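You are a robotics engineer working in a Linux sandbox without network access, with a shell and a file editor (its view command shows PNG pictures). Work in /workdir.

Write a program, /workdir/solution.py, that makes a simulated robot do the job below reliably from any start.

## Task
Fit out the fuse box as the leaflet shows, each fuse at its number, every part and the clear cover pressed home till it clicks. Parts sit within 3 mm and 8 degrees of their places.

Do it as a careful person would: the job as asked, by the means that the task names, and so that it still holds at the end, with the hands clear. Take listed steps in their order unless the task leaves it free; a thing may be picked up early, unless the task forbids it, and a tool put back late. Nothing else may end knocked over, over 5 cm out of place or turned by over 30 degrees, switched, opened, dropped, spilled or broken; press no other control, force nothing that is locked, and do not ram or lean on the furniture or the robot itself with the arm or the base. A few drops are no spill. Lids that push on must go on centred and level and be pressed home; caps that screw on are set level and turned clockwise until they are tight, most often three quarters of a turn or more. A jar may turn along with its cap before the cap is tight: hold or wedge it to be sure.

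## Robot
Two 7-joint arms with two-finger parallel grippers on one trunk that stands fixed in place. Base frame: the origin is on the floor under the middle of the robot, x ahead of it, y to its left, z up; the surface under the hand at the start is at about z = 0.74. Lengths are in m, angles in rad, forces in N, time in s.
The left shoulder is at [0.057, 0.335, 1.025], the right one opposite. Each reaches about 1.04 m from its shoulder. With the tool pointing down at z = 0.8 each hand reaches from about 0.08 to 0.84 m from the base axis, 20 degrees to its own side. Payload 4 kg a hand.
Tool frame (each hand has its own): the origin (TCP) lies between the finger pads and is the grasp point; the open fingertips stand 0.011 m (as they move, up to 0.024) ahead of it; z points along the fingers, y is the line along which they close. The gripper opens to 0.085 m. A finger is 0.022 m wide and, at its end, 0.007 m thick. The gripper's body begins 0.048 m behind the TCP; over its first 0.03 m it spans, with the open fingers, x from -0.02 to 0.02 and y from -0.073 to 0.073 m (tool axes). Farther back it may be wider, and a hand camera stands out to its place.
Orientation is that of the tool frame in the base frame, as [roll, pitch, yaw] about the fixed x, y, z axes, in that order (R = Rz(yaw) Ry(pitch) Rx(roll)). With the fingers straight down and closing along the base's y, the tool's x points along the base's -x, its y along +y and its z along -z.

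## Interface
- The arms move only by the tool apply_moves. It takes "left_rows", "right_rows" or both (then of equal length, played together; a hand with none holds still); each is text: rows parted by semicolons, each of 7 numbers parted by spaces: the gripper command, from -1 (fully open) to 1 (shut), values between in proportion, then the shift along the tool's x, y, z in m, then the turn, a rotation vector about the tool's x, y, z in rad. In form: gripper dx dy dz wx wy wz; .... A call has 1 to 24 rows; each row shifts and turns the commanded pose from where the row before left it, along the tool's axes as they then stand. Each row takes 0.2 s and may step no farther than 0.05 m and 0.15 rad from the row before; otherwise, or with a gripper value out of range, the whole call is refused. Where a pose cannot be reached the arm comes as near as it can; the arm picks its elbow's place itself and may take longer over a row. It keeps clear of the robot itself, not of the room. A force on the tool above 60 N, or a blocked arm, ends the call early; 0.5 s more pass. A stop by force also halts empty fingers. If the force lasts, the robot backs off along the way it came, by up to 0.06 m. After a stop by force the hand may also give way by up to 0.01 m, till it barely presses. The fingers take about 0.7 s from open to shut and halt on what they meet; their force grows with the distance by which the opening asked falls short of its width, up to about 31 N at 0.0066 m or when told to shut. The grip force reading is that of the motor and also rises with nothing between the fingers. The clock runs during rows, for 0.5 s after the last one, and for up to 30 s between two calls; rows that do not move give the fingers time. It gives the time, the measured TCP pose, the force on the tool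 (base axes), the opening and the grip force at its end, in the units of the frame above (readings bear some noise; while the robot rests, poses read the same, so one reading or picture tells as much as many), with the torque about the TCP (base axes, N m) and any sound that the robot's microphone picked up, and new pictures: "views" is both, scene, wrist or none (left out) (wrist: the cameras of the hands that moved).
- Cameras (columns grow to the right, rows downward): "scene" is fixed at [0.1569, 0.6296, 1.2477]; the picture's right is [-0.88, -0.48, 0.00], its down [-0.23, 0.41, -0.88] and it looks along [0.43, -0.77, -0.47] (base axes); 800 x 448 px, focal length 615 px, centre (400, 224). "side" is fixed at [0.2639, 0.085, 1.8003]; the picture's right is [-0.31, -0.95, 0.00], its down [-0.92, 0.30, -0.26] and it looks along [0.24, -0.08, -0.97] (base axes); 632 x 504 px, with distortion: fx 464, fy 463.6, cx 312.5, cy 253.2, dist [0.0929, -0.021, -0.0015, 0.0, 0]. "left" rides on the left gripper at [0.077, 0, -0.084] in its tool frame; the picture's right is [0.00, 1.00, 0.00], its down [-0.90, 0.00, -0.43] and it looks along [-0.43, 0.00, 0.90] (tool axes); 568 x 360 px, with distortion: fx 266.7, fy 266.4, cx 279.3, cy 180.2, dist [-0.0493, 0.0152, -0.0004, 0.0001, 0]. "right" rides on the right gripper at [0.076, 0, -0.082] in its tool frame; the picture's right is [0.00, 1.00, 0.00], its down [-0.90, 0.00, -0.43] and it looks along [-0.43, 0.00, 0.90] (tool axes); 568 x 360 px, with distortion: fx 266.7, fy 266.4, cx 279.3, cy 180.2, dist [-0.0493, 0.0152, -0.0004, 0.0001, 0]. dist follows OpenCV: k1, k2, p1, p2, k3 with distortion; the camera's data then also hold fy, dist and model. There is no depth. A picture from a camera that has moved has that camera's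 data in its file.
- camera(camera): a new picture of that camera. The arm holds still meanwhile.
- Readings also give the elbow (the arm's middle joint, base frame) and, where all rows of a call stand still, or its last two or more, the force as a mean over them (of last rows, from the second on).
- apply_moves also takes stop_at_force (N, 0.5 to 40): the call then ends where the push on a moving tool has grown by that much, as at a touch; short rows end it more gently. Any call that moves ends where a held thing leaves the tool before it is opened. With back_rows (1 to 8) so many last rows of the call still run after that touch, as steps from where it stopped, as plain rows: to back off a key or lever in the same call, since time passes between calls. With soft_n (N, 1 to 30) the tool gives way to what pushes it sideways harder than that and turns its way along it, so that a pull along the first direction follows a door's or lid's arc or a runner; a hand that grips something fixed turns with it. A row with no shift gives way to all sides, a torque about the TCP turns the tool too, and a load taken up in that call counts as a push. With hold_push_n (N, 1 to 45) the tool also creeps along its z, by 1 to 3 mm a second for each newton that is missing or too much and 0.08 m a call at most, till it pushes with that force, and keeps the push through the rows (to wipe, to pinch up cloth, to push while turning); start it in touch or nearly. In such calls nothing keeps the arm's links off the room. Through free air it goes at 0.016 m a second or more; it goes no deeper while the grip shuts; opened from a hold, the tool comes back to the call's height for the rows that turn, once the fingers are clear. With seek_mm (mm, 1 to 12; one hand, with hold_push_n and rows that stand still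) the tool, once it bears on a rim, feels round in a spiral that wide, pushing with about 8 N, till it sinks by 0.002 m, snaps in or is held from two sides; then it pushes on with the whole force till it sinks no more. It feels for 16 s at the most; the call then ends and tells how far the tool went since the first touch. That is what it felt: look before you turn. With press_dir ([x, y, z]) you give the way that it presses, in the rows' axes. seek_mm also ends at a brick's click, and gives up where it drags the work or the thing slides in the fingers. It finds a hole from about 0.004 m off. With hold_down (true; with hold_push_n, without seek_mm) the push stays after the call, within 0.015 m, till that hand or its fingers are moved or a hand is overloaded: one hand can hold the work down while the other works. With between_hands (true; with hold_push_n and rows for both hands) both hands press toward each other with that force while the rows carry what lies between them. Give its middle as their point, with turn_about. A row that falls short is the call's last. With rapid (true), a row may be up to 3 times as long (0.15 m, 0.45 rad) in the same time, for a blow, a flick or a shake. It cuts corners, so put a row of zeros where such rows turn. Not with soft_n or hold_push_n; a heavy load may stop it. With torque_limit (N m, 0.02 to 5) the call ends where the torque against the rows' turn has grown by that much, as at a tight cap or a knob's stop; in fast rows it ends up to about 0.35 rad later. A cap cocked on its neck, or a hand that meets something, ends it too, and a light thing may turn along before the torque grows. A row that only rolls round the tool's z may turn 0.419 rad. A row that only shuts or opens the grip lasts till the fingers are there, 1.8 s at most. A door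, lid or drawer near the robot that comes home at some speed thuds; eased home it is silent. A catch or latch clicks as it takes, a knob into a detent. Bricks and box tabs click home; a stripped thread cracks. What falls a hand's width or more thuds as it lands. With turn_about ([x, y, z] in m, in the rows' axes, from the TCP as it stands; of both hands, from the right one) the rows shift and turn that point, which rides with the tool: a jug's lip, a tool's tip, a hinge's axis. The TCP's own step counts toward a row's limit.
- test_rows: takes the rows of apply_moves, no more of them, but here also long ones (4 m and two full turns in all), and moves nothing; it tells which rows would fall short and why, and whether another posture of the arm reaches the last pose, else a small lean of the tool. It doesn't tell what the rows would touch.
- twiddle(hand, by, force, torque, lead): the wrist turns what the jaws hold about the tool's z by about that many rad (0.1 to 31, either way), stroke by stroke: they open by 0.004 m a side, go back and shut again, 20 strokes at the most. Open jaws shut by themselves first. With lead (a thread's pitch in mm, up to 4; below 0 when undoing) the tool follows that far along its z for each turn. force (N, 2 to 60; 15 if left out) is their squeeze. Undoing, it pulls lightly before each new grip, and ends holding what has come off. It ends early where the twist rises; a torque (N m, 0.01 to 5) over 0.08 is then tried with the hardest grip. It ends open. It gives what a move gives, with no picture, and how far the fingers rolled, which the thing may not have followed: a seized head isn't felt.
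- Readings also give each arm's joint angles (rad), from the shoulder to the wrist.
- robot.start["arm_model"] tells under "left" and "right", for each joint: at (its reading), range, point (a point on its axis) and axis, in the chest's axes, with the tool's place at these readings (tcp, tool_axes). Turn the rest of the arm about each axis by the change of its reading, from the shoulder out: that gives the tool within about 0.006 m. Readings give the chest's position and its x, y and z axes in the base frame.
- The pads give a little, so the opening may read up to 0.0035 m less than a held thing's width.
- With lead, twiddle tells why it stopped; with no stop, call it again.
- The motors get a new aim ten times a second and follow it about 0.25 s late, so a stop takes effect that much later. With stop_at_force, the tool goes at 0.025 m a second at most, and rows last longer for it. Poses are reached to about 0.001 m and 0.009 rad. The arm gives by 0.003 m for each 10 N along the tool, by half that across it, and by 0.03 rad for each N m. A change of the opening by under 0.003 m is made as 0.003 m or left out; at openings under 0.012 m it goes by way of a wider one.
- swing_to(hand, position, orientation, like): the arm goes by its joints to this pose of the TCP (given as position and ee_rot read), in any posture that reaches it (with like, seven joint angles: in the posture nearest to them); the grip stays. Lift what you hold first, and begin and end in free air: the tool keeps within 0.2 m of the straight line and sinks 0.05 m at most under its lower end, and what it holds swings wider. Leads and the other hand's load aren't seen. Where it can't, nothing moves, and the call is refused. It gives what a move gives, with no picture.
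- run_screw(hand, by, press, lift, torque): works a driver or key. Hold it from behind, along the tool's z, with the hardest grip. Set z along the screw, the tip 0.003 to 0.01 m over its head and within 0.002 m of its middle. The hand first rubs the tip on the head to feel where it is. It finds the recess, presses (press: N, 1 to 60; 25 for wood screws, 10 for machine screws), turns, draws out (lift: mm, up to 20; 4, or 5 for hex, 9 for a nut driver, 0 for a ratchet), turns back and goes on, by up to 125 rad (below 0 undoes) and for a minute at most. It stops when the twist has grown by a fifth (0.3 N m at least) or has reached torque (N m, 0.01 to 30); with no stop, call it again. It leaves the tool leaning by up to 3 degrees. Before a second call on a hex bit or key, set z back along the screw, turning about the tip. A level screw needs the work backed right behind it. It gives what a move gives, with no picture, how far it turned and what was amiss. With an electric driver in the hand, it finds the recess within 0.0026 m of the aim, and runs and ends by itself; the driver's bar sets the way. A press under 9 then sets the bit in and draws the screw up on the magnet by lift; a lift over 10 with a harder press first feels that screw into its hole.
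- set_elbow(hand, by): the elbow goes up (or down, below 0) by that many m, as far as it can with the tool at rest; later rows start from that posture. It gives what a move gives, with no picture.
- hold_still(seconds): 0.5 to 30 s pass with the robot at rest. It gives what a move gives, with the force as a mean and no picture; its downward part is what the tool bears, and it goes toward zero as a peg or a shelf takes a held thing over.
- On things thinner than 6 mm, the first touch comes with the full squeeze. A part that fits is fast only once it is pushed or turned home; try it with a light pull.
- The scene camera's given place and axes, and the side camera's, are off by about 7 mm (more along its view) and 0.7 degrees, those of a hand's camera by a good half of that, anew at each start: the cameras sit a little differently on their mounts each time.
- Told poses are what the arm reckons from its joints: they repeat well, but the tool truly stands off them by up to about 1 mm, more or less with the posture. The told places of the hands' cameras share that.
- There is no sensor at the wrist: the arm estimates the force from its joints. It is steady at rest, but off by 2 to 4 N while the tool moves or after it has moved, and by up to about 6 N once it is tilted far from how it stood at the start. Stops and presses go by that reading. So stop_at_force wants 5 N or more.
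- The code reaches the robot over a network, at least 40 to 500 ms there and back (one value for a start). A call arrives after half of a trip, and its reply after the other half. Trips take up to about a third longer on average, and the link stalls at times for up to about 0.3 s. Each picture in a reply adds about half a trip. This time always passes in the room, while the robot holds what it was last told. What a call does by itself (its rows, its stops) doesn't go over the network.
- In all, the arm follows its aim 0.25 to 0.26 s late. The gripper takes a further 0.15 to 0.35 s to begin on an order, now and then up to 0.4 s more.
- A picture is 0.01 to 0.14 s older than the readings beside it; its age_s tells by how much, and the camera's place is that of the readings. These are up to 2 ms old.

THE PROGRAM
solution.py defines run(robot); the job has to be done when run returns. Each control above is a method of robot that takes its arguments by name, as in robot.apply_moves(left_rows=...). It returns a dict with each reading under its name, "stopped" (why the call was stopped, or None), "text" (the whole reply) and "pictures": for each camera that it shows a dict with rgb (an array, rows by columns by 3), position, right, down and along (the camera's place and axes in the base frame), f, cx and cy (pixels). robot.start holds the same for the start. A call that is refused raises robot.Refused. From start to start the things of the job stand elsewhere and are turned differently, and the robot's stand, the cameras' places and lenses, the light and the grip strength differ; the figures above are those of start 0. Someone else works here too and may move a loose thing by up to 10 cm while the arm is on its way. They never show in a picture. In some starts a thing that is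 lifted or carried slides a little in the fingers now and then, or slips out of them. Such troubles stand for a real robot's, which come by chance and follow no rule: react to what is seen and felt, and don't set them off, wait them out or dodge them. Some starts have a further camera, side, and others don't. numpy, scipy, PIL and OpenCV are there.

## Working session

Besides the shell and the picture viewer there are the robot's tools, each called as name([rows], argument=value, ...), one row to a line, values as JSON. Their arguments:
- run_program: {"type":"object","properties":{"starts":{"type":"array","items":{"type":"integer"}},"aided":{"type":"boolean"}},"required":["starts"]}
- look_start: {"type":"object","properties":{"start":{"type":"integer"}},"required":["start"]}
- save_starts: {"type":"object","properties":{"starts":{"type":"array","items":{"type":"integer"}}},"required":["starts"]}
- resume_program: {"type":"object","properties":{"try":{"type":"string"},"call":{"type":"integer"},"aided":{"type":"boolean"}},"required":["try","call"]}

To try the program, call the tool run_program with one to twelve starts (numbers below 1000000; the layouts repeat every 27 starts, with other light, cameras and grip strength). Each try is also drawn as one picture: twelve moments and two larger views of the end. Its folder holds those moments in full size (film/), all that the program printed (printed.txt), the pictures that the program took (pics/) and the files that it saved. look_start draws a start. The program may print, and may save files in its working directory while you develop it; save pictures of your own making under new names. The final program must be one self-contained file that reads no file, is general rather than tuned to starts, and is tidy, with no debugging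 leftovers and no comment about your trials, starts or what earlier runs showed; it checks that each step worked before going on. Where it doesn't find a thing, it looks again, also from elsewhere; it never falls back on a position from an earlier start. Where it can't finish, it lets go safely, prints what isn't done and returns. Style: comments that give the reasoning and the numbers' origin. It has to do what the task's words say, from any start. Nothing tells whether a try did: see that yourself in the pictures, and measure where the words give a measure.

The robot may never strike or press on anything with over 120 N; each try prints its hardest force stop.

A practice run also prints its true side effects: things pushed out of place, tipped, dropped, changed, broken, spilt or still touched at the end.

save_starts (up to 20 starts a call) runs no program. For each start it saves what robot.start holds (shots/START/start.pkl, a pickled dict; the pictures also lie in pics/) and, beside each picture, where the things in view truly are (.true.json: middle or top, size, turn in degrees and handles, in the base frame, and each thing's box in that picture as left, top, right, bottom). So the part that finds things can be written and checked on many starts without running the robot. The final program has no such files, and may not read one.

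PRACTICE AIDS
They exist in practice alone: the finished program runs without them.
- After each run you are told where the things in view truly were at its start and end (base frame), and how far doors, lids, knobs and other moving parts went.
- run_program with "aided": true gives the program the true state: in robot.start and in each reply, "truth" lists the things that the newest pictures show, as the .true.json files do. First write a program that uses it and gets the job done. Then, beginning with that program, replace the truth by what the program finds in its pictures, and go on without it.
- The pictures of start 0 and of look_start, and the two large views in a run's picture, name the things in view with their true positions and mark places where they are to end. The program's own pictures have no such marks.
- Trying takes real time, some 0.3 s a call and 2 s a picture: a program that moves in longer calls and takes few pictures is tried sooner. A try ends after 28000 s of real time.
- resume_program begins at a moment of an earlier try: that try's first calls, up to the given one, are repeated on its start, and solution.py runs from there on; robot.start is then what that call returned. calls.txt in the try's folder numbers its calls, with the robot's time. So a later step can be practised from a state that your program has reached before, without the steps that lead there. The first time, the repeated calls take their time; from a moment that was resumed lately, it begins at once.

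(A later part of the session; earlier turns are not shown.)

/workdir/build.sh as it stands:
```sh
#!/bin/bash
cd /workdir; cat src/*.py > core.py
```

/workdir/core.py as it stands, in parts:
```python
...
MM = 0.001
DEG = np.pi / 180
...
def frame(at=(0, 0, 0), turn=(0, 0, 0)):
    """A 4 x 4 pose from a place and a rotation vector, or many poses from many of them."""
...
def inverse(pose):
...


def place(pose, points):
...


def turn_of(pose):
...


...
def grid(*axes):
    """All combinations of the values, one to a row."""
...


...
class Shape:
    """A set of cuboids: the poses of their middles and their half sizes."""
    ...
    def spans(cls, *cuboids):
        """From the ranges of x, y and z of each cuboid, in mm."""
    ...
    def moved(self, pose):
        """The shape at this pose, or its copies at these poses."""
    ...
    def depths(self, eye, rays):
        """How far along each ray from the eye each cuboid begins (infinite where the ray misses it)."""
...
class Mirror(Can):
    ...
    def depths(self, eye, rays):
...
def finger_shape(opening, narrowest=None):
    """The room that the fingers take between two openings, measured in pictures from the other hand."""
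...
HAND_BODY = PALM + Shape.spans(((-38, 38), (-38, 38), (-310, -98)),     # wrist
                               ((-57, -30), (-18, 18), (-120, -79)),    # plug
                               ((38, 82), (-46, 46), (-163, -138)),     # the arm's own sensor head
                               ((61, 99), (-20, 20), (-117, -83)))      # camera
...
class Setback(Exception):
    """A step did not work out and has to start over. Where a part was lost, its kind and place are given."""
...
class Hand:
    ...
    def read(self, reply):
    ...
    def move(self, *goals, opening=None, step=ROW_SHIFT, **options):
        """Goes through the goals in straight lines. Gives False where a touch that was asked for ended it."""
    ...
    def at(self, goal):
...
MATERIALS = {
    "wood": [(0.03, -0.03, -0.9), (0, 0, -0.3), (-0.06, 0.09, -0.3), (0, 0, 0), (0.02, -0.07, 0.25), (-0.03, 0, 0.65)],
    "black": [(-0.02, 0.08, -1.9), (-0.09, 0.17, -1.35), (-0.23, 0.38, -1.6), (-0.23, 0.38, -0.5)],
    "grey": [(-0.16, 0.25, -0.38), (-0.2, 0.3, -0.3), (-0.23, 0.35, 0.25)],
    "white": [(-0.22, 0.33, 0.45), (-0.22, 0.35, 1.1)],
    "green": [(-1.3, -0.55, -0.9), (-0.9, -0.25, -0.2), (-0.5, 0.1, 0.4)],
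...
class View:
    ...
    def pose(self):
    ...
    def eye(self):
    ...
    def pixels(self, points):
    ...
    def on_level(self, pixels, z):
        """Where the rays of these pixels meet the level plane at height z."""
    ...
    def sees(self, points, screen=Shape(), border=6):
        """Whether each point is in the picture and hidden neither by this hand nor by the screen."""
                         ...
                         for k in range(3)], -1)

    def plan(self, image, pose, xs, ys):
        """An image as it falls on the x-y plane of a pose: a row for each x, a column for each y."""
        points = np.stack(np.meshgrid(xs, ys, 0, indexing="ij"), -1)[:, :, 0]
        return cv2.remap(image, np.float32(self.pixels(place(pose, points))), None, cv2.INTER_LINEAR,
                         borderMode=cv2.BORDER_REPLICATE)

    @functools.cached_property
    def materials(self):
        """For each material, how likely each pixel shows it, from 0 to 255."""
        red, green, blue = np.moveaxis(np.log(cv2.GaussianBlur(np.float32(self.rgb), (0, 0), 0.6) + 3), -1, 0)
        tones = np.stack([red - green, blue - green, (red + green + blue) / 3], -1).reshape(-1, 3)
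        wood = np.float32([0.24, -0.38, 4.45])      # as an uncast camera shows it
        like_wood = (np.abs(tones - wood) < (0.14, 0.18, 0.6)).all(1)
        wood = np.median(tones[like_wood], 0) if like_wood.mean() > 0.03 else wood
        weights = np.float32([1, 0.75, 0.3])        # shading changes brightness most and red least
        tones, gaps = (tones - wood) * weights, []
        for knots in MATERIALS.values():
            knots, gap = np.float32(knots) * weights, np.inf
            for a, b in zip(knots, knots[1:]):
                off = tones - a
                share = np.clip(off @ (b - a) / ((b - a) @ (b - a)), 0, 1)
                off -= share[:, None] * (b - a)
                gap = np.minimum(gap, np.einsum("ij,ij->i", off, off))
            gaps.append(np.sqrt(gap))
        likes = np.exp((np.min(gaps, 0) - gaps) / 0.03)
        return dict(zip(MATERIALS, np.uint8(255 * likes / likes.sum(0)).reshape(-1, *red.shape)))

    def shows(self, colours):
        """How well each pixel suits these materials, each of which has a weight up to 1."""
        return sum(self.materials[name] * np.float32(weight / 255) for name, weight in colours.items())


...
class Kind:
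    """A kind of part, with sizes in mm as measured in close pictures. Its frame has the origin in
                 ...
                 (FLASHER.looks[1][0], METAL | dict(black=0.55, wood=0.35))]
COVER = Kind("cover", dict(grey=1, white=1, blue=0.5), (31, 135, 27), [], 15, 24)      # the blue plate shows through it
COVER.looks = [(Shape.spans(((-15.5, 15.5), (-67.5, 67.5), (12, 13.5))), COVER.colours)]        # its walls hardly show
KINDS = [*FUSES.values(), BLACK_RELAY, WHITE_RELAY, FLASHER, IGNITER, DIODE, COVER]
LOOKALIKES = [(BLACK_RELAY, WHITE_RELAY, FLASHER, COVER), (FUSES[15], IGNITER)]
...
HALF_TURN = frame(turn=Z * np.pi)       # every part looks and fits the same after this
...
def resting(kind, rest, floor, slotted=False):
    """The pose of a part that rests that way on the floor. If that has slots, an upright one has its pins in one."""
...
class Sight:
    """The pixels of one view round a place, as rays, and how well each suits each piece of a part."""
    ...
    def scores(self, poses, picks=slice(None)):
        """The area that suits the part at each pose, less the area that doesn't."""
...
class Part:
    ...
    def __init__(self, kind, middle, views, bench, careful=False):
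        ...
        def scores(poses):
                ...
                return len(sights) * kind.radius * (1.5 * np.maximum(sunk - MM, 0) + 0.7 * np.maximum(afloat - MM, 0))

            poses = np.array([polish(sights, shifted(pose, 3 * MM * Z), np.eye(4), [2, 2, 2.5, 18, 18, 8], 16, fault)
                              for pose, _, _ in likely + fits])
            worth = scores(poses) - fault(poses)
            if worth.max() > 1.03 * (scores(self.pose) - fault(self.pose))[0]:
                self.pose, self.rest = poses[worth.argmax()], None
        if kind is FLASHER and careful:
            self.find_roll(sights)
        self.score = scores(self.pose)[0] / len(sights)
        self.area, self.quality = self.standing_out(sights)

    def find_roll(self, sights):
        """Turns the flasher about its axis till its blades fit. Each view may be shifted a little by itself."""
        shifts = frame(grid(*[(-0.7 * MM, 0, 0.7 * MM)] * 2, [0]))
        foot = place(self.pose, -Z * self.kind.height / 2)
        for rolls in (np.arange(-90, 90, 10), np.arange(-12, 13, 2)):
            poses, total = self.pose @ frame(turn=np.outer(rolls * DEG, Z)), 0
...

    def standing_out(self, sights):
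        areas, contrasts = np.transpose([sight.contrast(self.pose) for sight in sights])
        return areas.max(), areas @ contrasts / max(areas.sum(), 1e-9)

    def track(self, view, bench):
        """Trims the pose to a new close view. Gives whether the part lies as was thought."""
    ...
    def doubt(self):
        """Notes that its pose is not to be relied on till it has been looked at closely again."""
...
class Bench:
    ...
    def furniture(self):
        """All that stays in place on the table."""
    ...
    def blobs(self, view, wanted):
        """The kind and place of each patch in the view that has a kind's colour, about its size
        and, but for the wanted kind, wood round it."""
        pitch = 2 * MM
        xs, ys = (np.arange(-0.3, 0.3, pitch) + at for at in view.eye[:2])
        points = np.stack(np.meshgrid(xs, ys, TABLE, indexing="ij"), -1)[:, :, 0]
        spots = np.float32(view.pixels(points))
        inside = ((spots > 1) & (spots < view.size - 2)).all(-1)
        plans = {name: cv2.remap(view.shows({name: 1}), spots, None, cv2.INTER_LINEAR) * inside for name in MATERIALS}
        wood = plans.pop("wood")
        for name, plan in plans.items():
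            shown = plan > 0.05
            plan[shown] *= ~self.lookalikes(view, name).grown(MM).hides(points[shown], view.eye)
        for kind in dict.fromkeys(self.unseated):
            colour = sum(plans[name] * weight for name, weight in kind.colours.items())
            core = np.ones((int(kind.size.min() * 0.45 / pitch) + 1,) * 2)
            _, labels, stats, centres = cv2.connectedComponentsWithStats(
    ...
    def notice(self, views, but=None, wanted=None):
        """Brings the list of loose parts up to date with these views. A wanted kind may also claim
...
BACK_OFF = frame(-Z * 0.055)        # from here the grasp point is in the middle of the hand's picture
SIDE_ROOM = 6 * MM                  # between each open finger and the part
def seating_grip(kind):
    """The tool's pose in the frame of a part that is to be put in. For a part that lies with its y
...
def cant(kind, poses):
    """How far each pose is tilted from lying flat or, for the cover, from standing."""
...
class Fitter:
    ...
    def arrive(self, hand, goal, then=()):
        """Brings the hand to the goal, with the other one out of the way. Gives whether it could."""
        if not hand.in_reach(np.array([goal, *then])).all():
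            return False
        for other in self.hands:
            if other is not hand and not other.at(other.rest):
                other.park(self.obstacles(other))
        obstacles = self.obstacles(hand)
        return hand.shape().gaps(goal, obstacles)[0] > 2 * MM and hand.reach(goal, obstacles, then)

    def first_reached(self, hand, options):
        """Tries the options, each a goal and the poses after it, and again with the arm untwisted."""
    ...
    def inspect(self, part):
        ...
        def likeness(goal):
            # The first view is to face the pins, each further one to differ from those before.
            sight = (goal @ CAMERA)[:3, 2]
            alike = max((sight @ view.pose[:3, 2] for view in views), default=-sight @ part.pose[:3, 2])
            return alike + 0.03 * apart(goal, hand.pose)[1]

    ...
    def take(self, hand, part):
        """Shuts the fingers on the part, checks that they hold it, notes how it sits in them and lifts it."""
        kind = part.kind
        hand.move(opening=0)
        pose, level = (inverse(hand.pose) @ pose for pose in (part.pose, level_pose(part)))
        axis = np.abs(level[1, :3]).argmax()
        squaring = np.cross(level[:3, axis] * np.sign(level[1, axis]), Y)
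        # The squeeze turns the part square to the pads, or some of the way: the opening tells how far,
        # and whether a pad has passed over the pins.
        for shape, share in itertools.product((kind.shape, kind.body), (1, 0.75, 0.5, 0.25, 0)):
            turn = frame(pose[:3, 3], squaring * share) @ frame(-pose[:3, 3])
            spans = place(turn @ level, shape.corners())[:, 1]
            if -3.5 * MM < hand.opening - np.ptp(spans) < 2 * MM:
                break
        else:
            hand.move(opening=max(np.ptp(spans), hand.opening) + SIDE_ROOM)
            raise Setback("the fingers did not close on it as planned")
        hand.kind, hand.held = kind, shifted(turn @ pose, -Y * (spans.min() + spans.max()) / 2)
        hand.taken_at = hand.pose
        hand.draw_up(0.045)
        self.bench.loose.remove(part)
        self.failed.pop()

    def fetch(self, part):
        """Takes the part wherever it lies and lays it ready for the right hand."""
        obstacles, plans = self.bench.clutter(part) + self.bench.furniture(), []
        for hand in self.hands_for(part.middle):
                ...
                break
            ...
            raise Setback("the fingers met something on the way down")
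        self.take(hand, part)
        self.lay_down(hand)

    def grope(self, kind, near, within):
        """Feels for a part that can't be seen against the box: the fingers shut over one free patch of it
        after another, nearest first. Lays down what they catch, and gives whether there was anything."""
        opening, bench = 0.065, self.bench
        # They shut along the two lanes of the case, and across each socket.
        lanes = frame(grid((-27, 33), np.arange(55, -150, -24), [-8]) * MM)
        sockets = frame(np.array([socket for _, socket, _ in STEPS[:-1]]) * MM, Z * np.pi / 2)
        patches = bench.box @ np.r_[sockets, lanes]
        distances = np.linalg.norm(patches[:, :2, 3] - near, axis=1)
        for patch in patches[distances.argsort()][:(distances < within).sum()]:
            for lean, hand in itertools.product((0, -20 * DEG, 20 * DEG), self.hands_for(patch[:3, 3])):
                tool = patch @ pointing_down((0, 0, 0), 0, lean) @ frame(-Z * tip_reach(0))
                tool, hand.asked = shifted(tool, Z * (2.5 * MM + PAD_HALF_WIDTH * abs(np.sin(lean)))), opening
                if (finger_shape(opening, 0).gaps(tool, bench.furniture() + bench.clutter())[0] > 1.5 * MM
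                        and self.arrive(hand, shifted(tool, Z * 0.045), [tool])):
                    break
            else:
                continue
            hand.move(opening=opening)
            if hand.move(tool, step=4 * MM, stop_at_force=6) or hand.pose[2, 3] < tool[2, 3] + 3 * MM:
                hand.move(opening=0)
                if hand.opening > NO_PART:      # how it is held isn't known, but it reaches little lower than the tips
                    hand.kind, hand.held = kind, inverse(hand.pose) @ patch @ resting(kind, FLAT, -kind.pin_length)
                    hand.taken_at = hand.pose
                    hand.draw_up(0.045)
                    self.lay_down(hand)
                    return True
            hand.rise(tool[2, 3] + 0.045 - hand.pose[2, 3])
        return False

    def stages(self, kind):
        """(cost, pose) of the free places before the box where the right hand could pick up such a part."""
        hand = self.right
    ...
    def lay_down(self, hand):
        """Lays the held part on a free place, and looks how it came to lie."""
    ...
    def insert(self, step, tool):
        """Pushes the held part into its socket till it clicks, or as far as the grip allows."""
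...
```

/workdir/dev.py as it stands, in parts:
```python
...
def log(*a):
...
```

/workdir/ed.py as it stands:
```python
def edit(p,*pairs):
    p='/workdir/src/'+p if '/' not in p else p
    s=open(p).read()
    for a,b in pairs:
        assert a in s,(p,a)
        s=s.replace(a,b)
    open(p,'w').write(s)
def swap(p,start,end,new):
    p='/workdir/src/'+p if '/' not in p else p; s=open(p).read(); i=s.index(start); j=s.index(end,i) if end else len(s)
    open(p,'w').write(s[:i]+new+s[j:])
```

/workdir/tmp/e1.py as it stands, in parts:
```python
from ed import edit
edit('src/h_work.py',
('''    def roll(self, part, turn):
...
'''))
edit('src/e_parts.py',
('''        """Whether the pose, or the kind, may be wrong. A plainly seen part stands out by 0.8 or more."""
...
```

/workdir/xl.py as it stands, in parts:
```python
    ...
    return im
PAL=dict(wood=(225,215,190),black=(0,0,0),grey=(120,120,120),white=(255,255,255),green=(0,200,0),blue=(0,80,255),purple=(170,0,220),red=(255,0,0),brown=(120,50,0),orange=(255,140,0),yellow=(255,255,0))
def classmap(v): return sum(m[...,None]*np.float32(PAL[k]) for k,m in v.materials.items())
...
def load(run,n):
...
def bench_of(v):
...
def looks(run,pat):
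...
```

View /workdir/tmp/a.png

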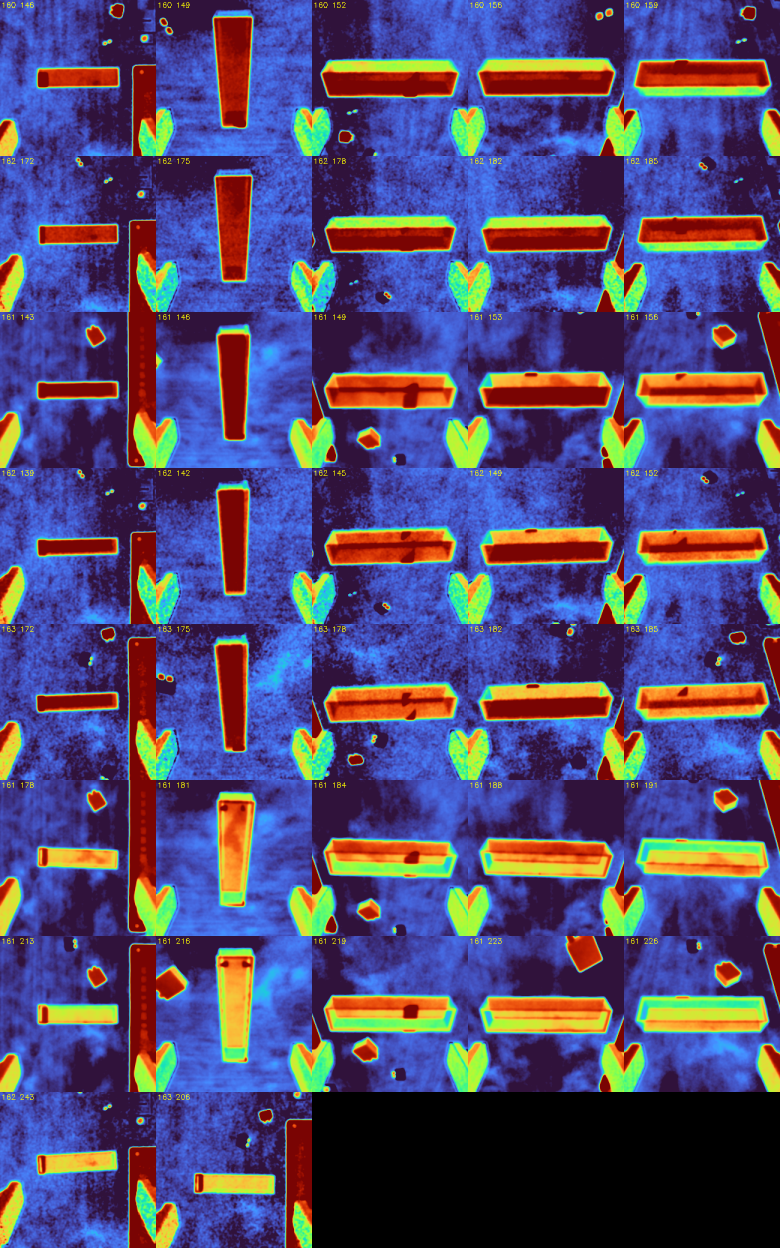

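```bash
cd /workdir && cp core.py tmp/core_old.py && python - <<'E'
from ed import edit
edit('src/c_see.py',
('''    @functools.cached_property
    def materials(self):
        """For each material, how likely each pixel shows it, from 0 to 255."""
        red, green, blue = np.moveaxis(np.log(cv2.GaussianBlur(np.float32(self.rgb), (0, 0), 0.6) + 3), -1, 0)
        tones = np.stack([red - green, blue - green, (red + green + blue) / 3], -1).reshape(-1, 3)
        wood = np.float32([0.24, -0.38, 4.45])      # as an uncast camera shows it
        like_wood = (np.abs(tones - wood) < (0.14, 0.18, 0.6)).all(1)
        wood = np.median(tones[like_wood], 0) if like_wood.mean() > 0.03 else wood
        weights = np.float32([1, 0.75, 0.3])        # shading changes brightness most and red least
        tones, gaps = (tones - wood) * weights, []
''','''    @functools.cached_property
    def tones(self):
        """Each pixel's three values as MATERIALS has them."""
        red, green, blue = np.moveaxis(np.log(cv2.GaussianBlur(np.float32(self.rgb), (0, 0), 0.6) + 3), -1, 0)
        tones = np.stack([red - green, blue - green, (red + green + blue) / 3], -1)
        wood = np.float32([0.24, -0.38, 4.45])      # as an uncast camera shows it
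        like_wood = (np.abs(tones - wood) < (0.14, 0.18, 0.6)).all(-1)
        return tones - (np.median(tones[like_wood], 0) if like_wood.mean() > 0.03 else wood)

    @functools.cached_property
    def tint(self):
        """How much bluer than wood each pixel is. Each wall of the clear cover adds 0.22, a stain 0.14 at most."""
        return cv2.GaussianBlur(self.tones[..., 1] - self.tones[..., 0], (0, 0), 1)

    @functools.cached_property
    def materials(self):
        """For each material, how likely each pixel shows it, from 0 to 255. Haze is wood behind the cover."""
        weights = np.float32([1, 0.75, 0.3])        # shading changes brightness most and red least
        tones, gaps = self.tones.reshape(-1, 3) * weights, []
'''),
('''        return dict(zip(MATERIALS, np.uint8(255 * likes / likes.sum(0)).reshape(-1, *red.shape)))
''','''        maps = dict(zip(MATERIALS, np.uint8(255 * likes / likes.sum(0)).reshape(-1, *self.tint.shape)))
        return maps | dict(haze=np.uint8(maps["wood"] * np.interp(self.tint, (0.14, 0.21), (0, 1))))
'''))
edit('src/e_parts.py',
('''COVER = Kind("cover", dict(grey=1, white=1, blue=0.5), (31, 135, 27), [], 15, 24)      # the blue plate shows through it
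COVER.looks = [(Shape.spans(((-15.5, 15.5), (-67.5, 67.5), (12, 13.5))), COVER.colours)]        # its walls hardly show
''','''COVER = Kind("cover", dict(grey=1, white=1, haze=1, blue=0.5), (31, 135, 27), [], 15, 24)   # the blue plate shows through it
COVER.looks = COVER.looks[:1]
'''))
edit('src/f_bench.py',('''* inside for name in MATERIALS}''','''* inside for name in view.materials}'''))
E
./build.sh
cat > tmp/cov3.py <<'E'
import sys,re,importlib
which=sys.argv[1]
if which=='old':
    sys.path.insert(0,'/workdir/tmp'); import core_old; sys.modules['core']=core_old
from xl import *
cv2.setNumThreads(1)
res={}
for d in sorted(glob.glob('runs/039_*')+glob.glob('runs/041_*')+glob.glob('runs/046_*')):
    run=d[5:]; L=open(d+'/log.txt').read().split('\n'); out=[]
    # survey
    ns=looks(run,'survey/survey_view'); V=[load(run,n) for n in ns]; B=bench_of(load(run,[int(f[-8:-4]) for f in sorted(glob.glob(d+'/v*.pkl')) if int(f[-8:-4])>ns[-1]][0])); B.loose=[]
    for st in B.steps[:-1]: st.done=False
    B.steps=B.steps[-1:]
    B.notice(V); out.append(('survey',[(p.pose,p.quality) for p in B.loose]))
    last=None
    for l in L:
        m=re.match(r'(\d+) (\S+) look',l)
        if m: last=m
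        if l.startswith('   track') and ' cover ' in l:
            v=load(run,int(last[1])); B=bench_of(v); ps=[p for p in B.loose if p.kind is COVER]
            p=min(ps,key=lambda p:np.linalg.norm(p.middle-v.tool[:3,3])); p.views=[]; ok=p.track(v,B); q=p.standing_out([Sight(v,COVER,p.middle,B)])[1]
            out.append((last[2]+last[1],[(p.pose,q)]))
    res[run]=out
pickle.dump(res,open(f'tmp/cov3_{which}.pkl','wb'))
E
(OMP_NUM_THREADS=1 python tmp/cov3.py old & OMP_NUM_THREADS=1 python tmp/cov3.py new; wait) 2>&1 | tail
```

```text
(no output)
```

```bash
cd /workdir && cat > tmp/cov4.py <<'E'
from xl import *
O,N=(pickle.load(open(f'tmp/cov3_{w}.pkl','rb')) for w in('old','new'))
def d(a,b):
    l=inverse(a)@b; return f"({l[0,3]*1e3:.1f} {l[1,3]*1e3:.1f} {(turn_of(l)[2]/DEG+90)%180-90:.1f})"
for run in O:
    s=run[-3:]
    for (t,o),(t2,n) in zip(O[run],N[run]):
        o,n=(sorted(x,key=lambda x:-x[1]) for x in(o,n))
        s+=f" | {'S' if t=='survey' else 'P' if 'pick' in t else 'F'} {[round(float(q),2) for p,q in o]}{[round(float(q),2) for p,q in n]}"+(d(o[0][0],n[0][0]) if o and n else '')
    print(s)
E
python tmp/cov4.py
```

```text
118 | S [0.73][0.9](-0.1 -0.8 0.2) | F [0.98][0.98](0.3 0.0 -0.3) | P [0.96][0.98](-0.0 -0.5 0.0)
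119 | S [0.87][0.91](0.3 -0.5 0.1) | F [0.95][0.97](0.0 0.2 -0.2) | P [0.95][0.97](0.1 0.1 0.0) | P [0.96][0.97](-0.0 -0.1 -0.1) | P [0.95][0.96](-0.0 0.0 0.1)
120 | S [0.85][0.94](0.0 0.5 -0.6) | F [0.94][0.97](0.1 -0.1 -0.2) | P [0.94][0.97](-0.1 -0.2 0.1)
122 | S [0.94][0.92](0.1 -0.2 -0.1) | F [0.94][0.97](0.5 -0.1 0.1) | P [0.96][0.98](0.1 -0.4 -0.0)
123 | S [0.91][0.92](-0.8 0.7 -0.4) | F [0.93][0.93](-0.2 1.5 0.1) | P [0.95][0.97](0.1 -1.0 -0.0)
128 | S [0.86][0.96](0.5 0.7 -0.3) | F [0.95][0.98](0.1 -0.3 0.1) | P [0.95][0.96](0.2 -1.2 0.4)
129 | S [0.81][0.9](-0.3 -0.4 0.1) | F [0.95][0.97](0.3 0.1 0.2) | P [0.96][0.97](0.2 -1.1 0.4)
130 | S [0.87][0.93](-0.4 1.0 -0.0) | F [0.94][0.97](-0.0 0.2 -0.1) | P [0.95][0.97](0.1 -0.8 0.4)
131 | S [0.87][0.92](0.1 -0.8 0.2) | F [0.95][0.97](0.1 0.2 -0.0) | P [0.95][0.96](0.1 -1.7 -0.1)
132 | S [0.9][0.95](0.5 -0.0 0.0) | F [0.95][0.97](0.2 -0.1 -0.0) | P [0.96][0.98](0.1 0.3 0.0)
133 | S [0.88][0.93](1.1 -1.1 0.1) | F [0.95][0.97](0.1 0.0 -0.1) | P [0.97][0.97](0.0 -2.0 0.1)
134 | S [0.85][0.94](0.6 0.1 -0.1) | F [0.93][0.97](-0.5 0.2 -0.2) | P [0.95][0.97](-0.1 -1.2 0.0)
164 | S [0.85][0.96](0.4 0.3 -0.2) | F [0.95][0.96](-0.2 1.2 0.4) | P [0.96][0.98](-0.1 0.7 -0.3)
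165 | S [0.91][0.93](-0.1 -0.6 0.5) | F [0.96][0.98](0.1 0.3 0.1) | P [0.96][0.97](0.1 -0.8 0.1)
166 | S [0.85][0.95](0.1 -0.4 0.1) | F [0.95][0.95](0.1 0.3 -0.1) | P [0.94][0.96](-0.1 -1.3 -0.2)
167 | S [0.78][0.96](0.0 0.8 0.1) | F [0.94][0.97](0.1 0.3 1.0) | P [0.96][0.97](-0.2 0.2 0.2)
168 | S [0.86][0.92](-0.0 -0.5 0.0)
169 | S [0.91][0.89](0.4 -0.1 0.4) | F [0.96][0.97](0.2 -0.0 0.5) | P [0.95][0.97](0.3 0.3 0.3)
170 | S [0.84][0.96](0.6 0.7 -0.4) | F [0.96][0.98](0.0 -0.7 0.1) | P [0.95][0.98](0.1 -0.6 0.3)
171 | S [0.82][0.93](0.6 -0.6 -0.2) | F [0.95][0.97](-0.0 -0.0 0.3) | P [0.96][0.97](-0.0 -0.1 -0.2)
175 | S [0.85][0.91](-0.0 -0.1 0.1) | F [0.95][0.97](-0.2 0.1 0.3) | P [0.94][0.96](0.0 -1.5 0.1)
178 | S [0.87][0.94](-0.2 -0.6 -0.1) | F [0.95][0.95](-0.2 1.0 0.2) | P [0.95][0.98](-0.0 -1.0 0.1)
189 | S [0.73][0.85](0.7 -0.5 0.1) | F [0.94][0.97](-0.0 0.4 0.9) | P [0.95][0.97](-0.2 -1.0 0.1)
190 | S [0.86][0.94](0.3 -0.5 -0.3) | F [0.95][0.96](0.2 0.6 -0.1) | P [0.95][0.97](0.0 0.6 -0.1)
191 | S [0.84][0.96](0.3 0.8 -0.0) | F [0.95][0.95](0.2 0.9 0.0) | P [0.95][0.97](-0.1 -1.3 -0.3)
195 | S [0.89][0.91](-0.4 -1.1 0.3) | F [0.95][0.97](0.0 0.1 -0.1) | P [0.95][0.97](-0.1 -1.2 -0.0)
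196 | S [0.91][0.9](0.6 -0.0 -0.3) | F [0.96][0.96](-0.2 1.4 0.3) | P [0.93][0.97](0.1 -1.7 0.2)
198 | S [0.85][0.92](-0.6 -0.6 0.2) | F [0.96][0.97](0.1 -1.8 -0.3) | P [0.96][0.97](0.1 -0.3 0.4)
199 | S [0.74][0.88](0.7 -1.4 -0.1) | F [0.96][0.97](-0.1 0.4 1.2) | P [0.96][0.98](-0.0 -0.1 0.1)
206 | S [0.76][0.92](-0.5 -0.7 -0.5) | F [0.95][0.95](-0.9 0.4 -0.1) | P [0.95][0.98](0.0 0.3 0.1)
207 | S [0.9][0.94](-0.1 -0.5 -0.4) | F [0.96][0.94](-1.1 -1.2 0.2) | P [0.97][0.97](0.0 -2.2 0.2)
208 | S [0.9][0.92](-0.0 -0.3 -0.1) | F [0.95][0.98](-0.4 -1.0 0.1) | P [0.95][0.98](0.0 -1.8 -0.2)
212 | S [0.87][0.91](0.2 -0.4 0.1) | F [0.94][0.95](-0.0 1.5 -0.0) | P [0.95][0.96](0.0 -0.6 -0.0)
222 | S [0.86][0.92](-0.0 -0.5 -0.1) | F [0.95][0.97](-0.2 -0.2 -0.2) | P [0.95][0.97](0.0 0.2 0.3)
239 | S [0.87][0.91](0.4 -0.7 0.0) | F [0.96][0.97](0.2 0.4 -0.3) | P [0.95][0.98](0.0 -1.0 0.1)
249 | S [0.86][0.92](-0.1 -0.1 0.4) | F [0.95][0.97](0.1 -0.0 -0.2) | P [0.95][0.97](-0.1 0.5 -0.1)
```

```bash
cd /workdir && python - <<'E'
from ed import edit
edit('src/e_parts.py',
('''COVER = Kind("cover", dict(grey=1, white=1, haze=1, blue=0.5), (31, 135, 27), [], 15, 24)   # the blue plate shows through it
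COVER.looks = COVER.looks[:1]
''','''COVER = Kind("cover", dict(grey=1, white=1, haze=0.6, blue=0.5), (31, 135, 27), [], 15, 24)
# Its top mirrors the ceiling, its long walls are fainter and its ends hardly show. The blue plate shows through it.
COVER.looks = [(Shape.spans(((-15.5, 15.5), (-67.5, 67.5), (12, 13.5))), COVER.colours),
               (Shape.spans(*[((x, x + 1.5), (-67.5, 67.5), (-13.5, 12)) for x in (-15.5, 14)]), COVER.colours | dict(haze=1))]
'''))
E
./build.sh; OMP_NUM_THREADS=1 python tmp/cov3.py new & OMP_NUM_THREADS=1 python tmp/cv1.py; wait; python tmp/cov4.py
```

```text
160 146 [407.  69. 753.] 0.0 0
    146 [([-0.1, 0.6, 0.1], 90, np.float64(0.96), 'up')]
118 | S [0.73][0.89](0.0 -0.8 0.1) | F [0.98][0.97](0.1 0.1 -0.1) | P [0.96][0.97](-0.0 -0.3 -0.1)
119 | S [0.87][0.88](0.3 -0.2 0.2) | F [0.95][0.97](-0.0 0.2 -0.0) | P [0.95][0.96](-0.0 1.4 -0.2) | P [0.96][0.97](-0.0 -0.2 -0.1) | P [0.95][0.97](0.0 0.3 -0.0)
120 | S [0.85][0.92](0.0 0.6 -0.4) | F [0.94][0.96](0.0 -0.0 -0.0) | P [0.94][0.96](-0.1 -0.2 0.1)
122 | S [0.94][0.91](0.1 -0.1 0.0) | F [0.94][0.96](0.5 -0.1 -0.3) | P [0.96][0.97](0.0 -0.2 -0.1)
123 | S [0.91][0.9](-0.8 0.7 -0.3) | F [0.93][0.93](-0.1 0.3 -0.1) | P [0.95][0.96](0.0 -0.4 -0.0)
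128 | S [0.86][0.94](0.5 -0.2 -0.3) | F [0.95][0.97](0.1 -0.9 0.1) | P [0.95][0.96](0.1 -0.2 0.4)
129 | S [0.81][0.89](-0.3 -0.1 0.1) | F [0.95][0.97](0.2 -0.1 0.0) | P [0.96][0.96](0.2 0.9 0.1)
130 | S [0.87][0.9](-0.4 0.1 0.2) | F [0.94][0.96](-0.0 0.1 -0.1) | P [0.95][0.96](-0.0 1.3 0.3)
131 | S [0.87][0.92](0.1 -0.7 0.3) | F [0.95][0.96](0.1 -0.1 -0.1) | P [0.95][0.96](0.1 0.0 -0.0)
132 | S [0.9][0.89](0.5 -0.0 0.1) | F [0.95][0.96](0.0 -0.1 0.1) | P [0.96][0.96](0.1 1.0 0.0)
133 | S [0.88][0.91](1.1 -0.3 0.1) | F [0.95][0.96](0.1 0.1 -0.0) | P [0.97][0.97](-0.0 -0.3 0.1)
134 | S [0.85][0.93](0.6 0.0 -0.2) | F [0.93][0.96](-0.3 0.2 -0.0) | P [0.95][0.96](-0.1 -0.2 0.2)
164 | S [0.85][0.94](0.4 -0.7 -0.1) | F [0.95][0.96](-0.0 -0.1 0.2) | P [0.96][0.97](-0.1 1.1 -0.1)
165 | S [0.91][0.92](-0.1 0.0 0.3) | F [0.96][0.98](0.1 0.4 0.1) | P [0.96][0.97](0.1 -0.3 0.0)
166 | S [0.85][0.93](0.1 -0.1 0.1) | F [0.95][0.96](0.1 0.3 -0.2) | P [0.94][0.96](-0.1 -0.3 -0.1)
167 | S [0.78][0.93](0.0 -0.0 0.0) | F [0.94][0.97](0.1 0.1 0.9) | P [0.96][0.97](0.1 0.6 0.2)
168 | S [0.86][0.91](-0.1 -0.3 0.2)
169 | S [0.91][0.88](0.4 -0.1 0.6) | F [0.96][0.96](0.0 -0.3 0.3) | P [0.95][0.96](0.2 1.8 -0.2)
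170 | S [0.84][0.93](0.6 0.3 -0.4) | F [0.96][0.97](0.0 -1.2 0.0) | P [0.95][0.97](0.1 -0.4 0.1)
171 | S [0.82][0.92](0.6 -0.3 -0.4) | F [0.95][0.97](-0.1 -0.1 0.2) | P [0.96][0.96](-0.1 -0.1 -0.1)
175 | S [0.85][0.9](0.0 -0.2 0.1) | F [0.95][0.96](0.0 0.0 0.3) | P [0.94][0.95](0.0 -0.7 0.1)
178 | S [0.87][0.92](-0.1 -0.2 -0.2) | F [0.95][0.96](-0.0 0.6 0.2) | P [0.95][0.96](0.0 0.0 0.1)
189 | S [0.73][0.85](0.4 -0.1 -0.1) | F [0.94][0.95](0.0 1.1 -0.2) | P [0.95][0.97](-0.1 -0.4 0.1)
190 | S [0.86][0.93](0.3 -0.5 -0.4) | F [0.95][0.96](0.1 0.4 -0.0) | P [0.95][0.97](-0.0 1.3 -0.0)
191 | S [0.84][0.94](0.4 0.1 -0.0) | F [0.95][0.96](0.1 0.7 0.3) | P [0.95][0.96](0.0 -0.4 -0.1)
195 | S [0.89][0.89](-0.4 -0.3 0.3) | F [0.95][0.96](-0.0 -0.1 -0.0) | P [0.95][0.97](-0.1 -1.1 -0.0)
196 | S [0.91][0.89](0.6 0.0 -0.3) | F [0.96][0.97](-0.1 0.6 0.3) | P [0.93][0.95](-0.0 -0.2 -0.1)
198 | S [0.85][0.9](-0.6 0.1 0.2) | F [0.96][0.96](0.0 -1.9 -0.2) | P [0.96][0.96](0.0 -0.5 0.3)
199 | S [0.74][0.87](0.6 -0.3 -0.0) | F [0.96][0.96](-0.5 0.2 0.6) | P [0.96][0.97](-0.0 -0.5 0.1)
206 | S [0.76][0.9](-0.6 -0.4 -0.4) | F [0.95][0.94](-0.8 0.1 -0.0) | P [0.95][0.97](-0.1 -0.0 0.1)
207 | S [0.9][0.89](-0.1 0.1 -0.5) | F [0.96][0.93](-1.1 -1.2 0.2) | P [0.97][0.97](0.0 -0.0 0.1)
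208 | S [0.9][0.91](-0.1 -0.3 -0.2) | F [0.95][0.97](-0.3 -0.7 0.1) | P [0.95][0.96](-0.0 -0.0 0.0)
212 | S [0.87][0.91](0.2 -0.3 0.2) | F [0.94][0.95](0.0 -0.1 -0.0) | P [0.95][0.96](0.0 -0.8 0.0)
222 | S [0.86][0.91](-0.1 -0.3 0.1) | F [0.95][0.96](-0.1 -0.2 -0.2) | P [0.95][0.97](0.0 1.0 0.2)
239 | S [0.87][0.92](0.2 -0.5 0.3) | F [0.96][0.96](0.0 0.4 -0.1) | P [0.95][0.96](-0.0 0.0 0.1)
249 | S [0.86][0.91](-0.1 -0.1 0.5) | F [0.95][0.97](-0.0 -0.1 -0.0) | P [0.95][0.97](-0.1 0.5 -0.1)Traceback (most recent call last):
  File "/workdir/tmp/cv1.py", line 13, in <module>
    w=View.__new__(View); w.__dict__.update(v.__dict__); w.rgb=np.uint8(classmap(v)/255); ims.append(lab(crop(w,at,130,1,gam=1),f'{s} {v.n}'))
                                                                        ~~~~~~~~^^^
  File "/workdir/xl.py", line 53, in classmap
    def classmap(v): return sum(m[...,None]*np.float32(PAL[k]) for k,m in v.materials.items())
                            ~~~^^^^^^^^^^^^^^^^^^^^^^^^^^^^^^^^^^^^^^^^^^^^^^^^^^^^^^^^^^^^^^^
  File "/workdir/xl.py", line 53, in <genexpr>
    def classmap(v): return sum(m[...,None]*np.float32(PAL[k]) for k,m in v.materials.items())
                                                       ~~~^^^
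KeyError: 'haze'
```

```bash
cd /workdir && sed -i "s/^PAL=dict(/PAL=dict(haze=(0,0,0),/" xl.py && OMP_NUM_THREADS=1 python tmp/cv1.py; python - <<'E'
from xl import *
import re
O,N=(pickle.load(open(f'tmp/cov3_{w}.pkl','rb')) for w in('old','new'))
for run in O:
    if len(O[run])<3: continue
    L=open(f'runs/{run}/log.txt').read().split('\n'); i=max(k for k,l in enumerate(L) if l.startswith('   track') and ' cover ' in l)
    P=[l for l in L[i:i+60] if 'insert' in l and 'push' in l]; j=next((k for k,l in enumerate(P) if 'snap' in l),len(P)-1)
    m=re.search(r'F (\[.*?\]) foot (\[.*?\])',P[j])
    print(run[-3:],'new-old %.1f'%((inverse(O[run][-1][1][0][0])@N[run][-1][1][0][0])[1,3]*1e3*np.sign(O[run][-1][1][0][0][1,1])),'pushes',j+1,m[1],m[2])
E
```

```text
160 146 [407.  69. 753.] 0.0 0
    146 [([-0.1, 0.6, 0.1], 90, np.float64(0.96), 'up')]
    149 [([0.5, 0.3, 0.1], 90, np.float64(0.96), 'up')]
    152 [([0.5, 0.5, 0.1], 91, np.float64(0.94), 'up')]
    156 [([0.3, 0.3, 0.1], 90, np.float64(0.94), 'up')]
    159 [([0.4, -0.8, 0.1], 90, np.float64(0.93), 'up')]
   careful [0.5, 0.1, 0.1] 90 0.95 up
161 143 [412.  81. 755.] -179.0 90
    143 [([-1.5, 0.0, -1.8], 90, np.float64(0.9), 'up')]
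    146 [([-2.6, 0.3, -1.8], 91, np.float64(0.86), 'up')]
    149 [([-0.1, 1.3, -1.8], 90, np.float64(0.94), 'up')]
    153 [([-0.5, -1.8, -1.8], 91, np.float64(0.93), 'up')]
    156 [([-0.2, 1.9, -1.8], 90, np.float64(0.93), 'up')]
   careful [-1.0, 0.1, -1.8] 90 0.91 up
161 178 [410.  75. 753.] 178.0 180
    178 [([-1.1, 0.2, 0.2], 88, np.float64(0.9), 'up')]
    181 [([1.7, 0.1, 0.2], 88, np.float64(0.85), 'up')]
    184 [([-0.1, -0.3, 0.2], 88, np.float64(0.82), 'up')]
    188 [([0.4, 0.3, 0.2], 88, np.float64(0.9), 'up')]
    191 [([0.2, -0.4, 0.2], 88, np.float64(0.81), 'up')]
   careful [0.1, 0.1, 0.2] 88 0.85 up
161 213 [409. 111. 753.] 180.0 180
    213 [([-0.0, -1.4, 0.2], 89, np.float64(0.82), 'up')]
    216 [([1.8, -0.9, 0.2], 90, np.float64(0.81), 'up')]
    219 [([0.2, 0.2, 0.2], 90, np.float64(0.81), 'up')]
    223 [([0.2, -0.2, 0.2], 89, np.float64(0.87), 'up')]
    226 [([0.2, -1.0, 0.2], 90, np.float64(0.78), 'up')]
   careful [0.2, -0.7, 0.2] 90 0.83 up
162 139 [407.  16. 755.] 1.0 90
    139 [([-2.1, -0.2, -1.9], 90, np.float64(0.89), 'up')]
    142 [([-1.0, -0.1, -1.9], 92, np.float64(0.86), 'up')]
    145 [([0.4, 1.6, -1.9], 91, np.float64(0.93), 'up')]
    149 [([-0.3, -1.6, -1.9], 91, np.float64(0.92), 'up')]
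    152 [([-0.2, 2.1, -1.9], 89, np.float64(0.91), 'up')]
   careful [-0.4, 0.1, -1.9] 90 0.89 up
163 172 [411. -24. 755.] -178.0 90
    172 [([-1.6, 0.8, -2.3], 92, np.float64(0.89), 'up')]
    175 [([-0.4, -0.1, -2.3], 92, np.float64(0.86), 'up')]
    178 [([-0.4, 2.9, -2.3], 92, np.float64(0.93), 'up')]
    182 [([0.1, -1.1, -2.3], 91, np.float64(0.93), 'up')]
    185 [([-0.0, 2.5, -2.3], 91, np.float64(0.9), 'up')]
   careful [-1.0, 0.4, -2.3] 92 0.89 up
118 new-old 0.3 pushes 2 [ 3.  0. 22.] [-0.2 -1.5 -7.4]
119 new-old -0.3 pushes 2 [10.  7. 16.] [ 0.8 -0.1 -7.2]
120 new-old 0.2 pushes 2 [ 7. -0. 17.] [ 0.1 -0.4 -7.3]
122 new-old 0.2 pushes 4 [ 8.  3. 31.] [  0.6  -0.2 -10.1]
123 new-old 0.4 pushes 3 [ 5.  5. 24.] [-0.1  0.1 -8.8]
128 new-old 0.2 pushes 2 [ 4.  2. 19.] [-0.  -0.3 -7.2]
129 new-old -0.9 pushes 2 [ 2.  4. 23.] [ 0.  -0.2 -6.8]
130 new-old -1.3 pushes 3 [ 6.  5. 24.] [ 0.5  0.8 -8.4]
131 new-old -0.0 pushes 2 [-0. -1. 23.] [ 0.8 -0.2 -7.1]
132 new-old -1.0 pushes 2 [ 8.  2. 19.] [ 0.2  0.  -5. ]
133 new-old 0.3 pushes 2 [ 1. -2. 24.] [ 0.3 -0.  -7.5]
134 new-old 0.2 pushes 2 [ 2.  3. 21.] [-0.6  0.7 -7. ]
164 new-old -1.1 pushes 2 [-4. -2. 25.] [-0.1  0.6 -7.3]
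165 new-old 0.3 pushes 2 [-2. -3. 26.] [ 0.1 -1.2 -7.2]
166 new-old 0.3 pushes 2 [ 2. -2. 23.] [-0.  -0.6 -7.1]
167 new-old -0.6 pushes 2 [-2. -0. 24.] [ 0.1  0.5 -6.7]
169 new-old -1.8 pushes 2 [-2. -4. 25.] [ 0.3  0.5 -7. ]
170 new-old 0.4 pushes 2 [-3. -2. 26.] [-0.4  0.  -7.3]
171 new-old 0.1 pushes 2 [-1. -3. 26.] [-0.1 -1.1 -6.9]
175 new-old 0.7 pushes 2 [ 0. -2. 24.] [-0.  -0.7 -7.3]
178 new-old -0.0 pushes 2 [-1. -2. 25.] [ 0.   0.1 -7.2]
189 new-old 0.4 pushes 2 [-3. -2. 25.] [-0.  -0.3 -7.3]
190 new-old -1.3 pushes 2 [-1. -0. 25.] [ 0.1  0.3 -6.8]
191 new-old 0.4 pushes 2 [-6. -0. 27.] [-0.  -0.6 -6.8]
195 new-old 1.1 pushes 2 [ 0. -3. 25.] [ 0.7 -1.5 -7. ]
196 new-old 0.2 pushes 2 [-1. -3. 26.] [ 0.5 -0.8 -6.9]
198 new-old 0.5 pushes 2 [ 3.  1. 23.] [ 0.   0.1 -6.8]
199 new-old 0.5 pushes 2 [-2. -1. 25.] [ 0.4 -0.5 -7.4]
206 new-old 0.0 pushes 2 [-0. -3. 25.] [ 0.2 -0.9 -7.1]
207 new-old 0.0 pushes 2 [-1. -2. 24.] [ 0.1 -0.5 -6.9]
208 new-old 0.0 pushes 2 [-0. -2. 25.] [ 0.1 -1.  -7.1]
212 new-old 0.8 pushes 2 [-1. -2. 24.] [ 0.5 -0.1 -6.7]
222 new-old -1.0 pushes 2 [-0. -1. 24.] [ 0.3  0.4 -6.9]
239 new-old -0.0 pushes 2 [-3. -5. 25.] [ 0.  -0.3 -7.1]
249 new-old -0.5 pushes 2 [ 0. -2. 25.] [ 0.7  0.2 -4.2]
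```

```bash
cd /workdir && python - <<'E'
from ed import edit
edit('src/e_parts.py',
('''            self.find_roll(sights)
        self.score = scores(self.pose)[0] / len(sights)
        self.area, self.quality = self.standing_out(sights)
''','''            self.find_roll(sights)
        self.score = scores(self.pose)[0] / len(sights)
        self.area, self.quality = self.standing_out(sights)
        if kind is COVER and bench.steps[-1].attempts > 1:      # it may have fallen over since
            if careful:
                self.find_opening(bench)
            else:
                self.doubt()
'''),
('''    def standing_out(self, sights):
''','''    def find_opening(self, bench):
        """Rolls the cover about its length to where its opening is: a ray through that meets one wall instead of two,
        and is tinted less. It takes a view from either side to tell."""
        sides = place(inverse(self.pose), [view.eye for view in self.views])[:, 0]
        if self.crowded or sides.min() > -0.04 or sides.max() < 0.04:
            return
        poses = self.pose @ frame(turn=np.outer(np.arange(4) * np.pi / 2, Y))
        mouths, paleness = Shape.spans(((-14, 14), (-67, 67), (-14, -13))).moved(poses), 0
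        points = place(self.pose, grid(np.arange(-12, 13, 2), np.arange(-45, 46, 5), np.arange(-11, 12, 2)) * MM)
        for view in self.views:
            behind = view.on_level(view.pixels(points), bench.table)
            behind = behind[view.sees(behind, bench.furniture())]
            tint = map_coordinates(view.tint, view.pixels(behind).T[::-1], order=1)
            through = np.isfinite(mouths.depths(view.eye, behind - view.eye))
            paleness = paleness + through @ (tint.sum() / max(len(tint), 1) - tint)
        if paleness.argmax():
            self.pose, self.rest = resting(COVER, poses[paleness.argmax()], bench.table), None

    def standing_out(self, sights):
'''))
edit('src/h_work.py',
('''            alike = max((sight @ view.pose[:3, 2] for view in views), default=-sight @ part.pose[:3, 2])
''','''            first = np.cross(part.pose[:3, 1], Z) if part.kind is COVER else part.pose[:3, 2]
            alike = max((sight @ view.pose[:3, 2] for view in views), default=-sight @ first)
'''),
('''            # The first view is to face the pins, each further one to differ from those before.
''','''            # The first view is to face the pins or the cover's side, each further one to differ from those before.
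'''),
('''            if other is not hand and not other.at(other.rest):
''','''            if other is not hand and not other.kind and not other.at(other.rest):
'''),
('''            if -3.5 * MM < hand.opening - np.ptp(spans) < 2 * MM:
''','''            if -give < hand.opening - np.ptp(spans) < 2 * MM:
'''),
('''        kind = part.kind
        hand.move(opening=0)
''','''        kind = part.kind
        give = (6 if kind is COVER else 3.5) * MM       # the pads give, and a cover on its side is 4 mm narrower
        hand.move(opening=0)
'''),
('''        self.take(hand, part)
        self.lay_down(hand)

''','''        self.take(hand, part)
        self.lay_down(self.hand_over(hand) if part.kind is COVER and cant(COVER, part.pose) > 60 * DEG else hand)

    def hand_over(self, giver):
        """Rights a cover that has fallen over. It is held out with its top toward the other hand, which takes
        it beside the first. Both hands lean by as much. Gives the hand that has it now."""
        taker = self.left if giver is self.right else self.right
        shown = frame((0.42, 0, 0.88), -X * taker.side * np.arccos(np.clip(-giver.held[2, 2], -1, 1)) / 2)
        tools = shown @ frame(turn=np.outer((1, -1), Z * np.pi / 2)) @ inverse(giver.held)
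        if self.first_reached(giver, [(tool,) for tool in tools]) is None:
            raise Setback("the arm cannot hold it out")
        pose, taker.asked = giver.pose @ giver.held, COVER.width + 4 * SIDE_ROOM
        tools = [pose @ frame(Y * end) @ seating_grip(COVER) @ turn
                 for end in (0.05, -0.05) for turn in (np.eye(4), HALF_TURN)]
        room = (finger_shape(taker.asked, COVER.width) + HAND_BODY).gaps(
            tools, (finger_shape(giver.opening) + HAND_BODY).moved(giver.pose))
        tools = [tools[k] for k in np.argsort(-room) if room[k] > 5 * MM]
        number = self.first_reached(taker, [(tool @ BACK_OFF, tool) for tool in tools])
        if number is None:
            raise Setback("the other arm cannot take it over")
        taker.move(tools[number] @ BACK_OFF)
        taker.move(tools[number], step=4 * MM, stop_at_force=8)
        taker.move(opening=0)
        taken = abs(taker.opening - COVER.width) < 6 * MM
        if taken:
            taker.kind, taker.held, taker.taken_at = COVER, inverse(taker.pose) @ pose, taker.pose
            giver.kind = giver.held = None
        free = giver if taken else taker
        free.move(opening=COVER.width + 2 * SIDE_ROOM)
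        free.move(free.pose @ BACK_OFF)
        if not taken:
            raise Setback("the other hand did not get hold of it")
        return taker

'''))
E
./build.sh; grep -n "def resting" -A5 core.py; sed -n 1,60p tmp/sim.py
```

```text
861:def resting(kind, rest, floor, slotted=False):
862-    """The pose of a part that rests that way on the floor. If that has slots, an upright one has its pins in one."""
863-    bearing = kind.body if rest is UPRIGHT and slotted else kind.shape
864-    return shifted(rest, Z * (floor - bearing.moved(rest).corners()[:, 2].min()))
865-
866-
import sys; sys.path.insert(0,'/workdir')
from xl import *
import core
M=pickle.load(open('/workdir/runs/036_start0/ik.pkl','rb'))
class Rob:
    """kinematics only"""
    Refused=KeyError
    def __init__(s):
        s.arms={n:Arm(M['model'][n],M['chest']) for n in('left','right')}; s.j={n:Arm.EASY.copy() for n in s.arms}; s.w=dict(left=.085,right=.085)
        s.start=dict(s.rep(),**{'arm_model':M['model'],'chest position':M['chest']}); s.rows=0; s.swings=0
    def rep(s):
        r=dict(text='',stopped=None)
        for n,a in s.arms.items():
            T=a.posed(s.j[n])[0]; r.update({n+'_position':T[:3,3],n+'_ee_rot':Rotation.from_matrix(T[:3,:3]).as_euler('xyz'),n+'_gripper_width':s.w[n],n+'_joint angles':s.j[n]})
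        return r
    def test_rows(s,**k): return dict(text='every row is in reach')
    def apply_moves(s,**k):
        for n,a in s.arms.items():
            if n+'_rows' in k:
                T=a.posed(s.j[n])[0]
                for row in k[n+'_rows'].split(';'):
                    v=np.array(row.split(),float); T=T@frame(v[1:4],v[4:]); j=a.after(s.j[n],[T],9); s.rows+=1
                    if j is not None: s.j[n]=j
        return s.rep()
    def swing_to(s,hand,like,**k): s.j[hand]=np.array(like); s.swings+=1; return s.rep()
def fitter(bx,by):
    R=Rob(); F=Fitter(R); F.bench=Bench(frame((bx,by,.771))); return R,F
def setj(F,R,j,n='right'): R.j[n]=np.array(j,float); getattr(F,n).read(R.rep())
```

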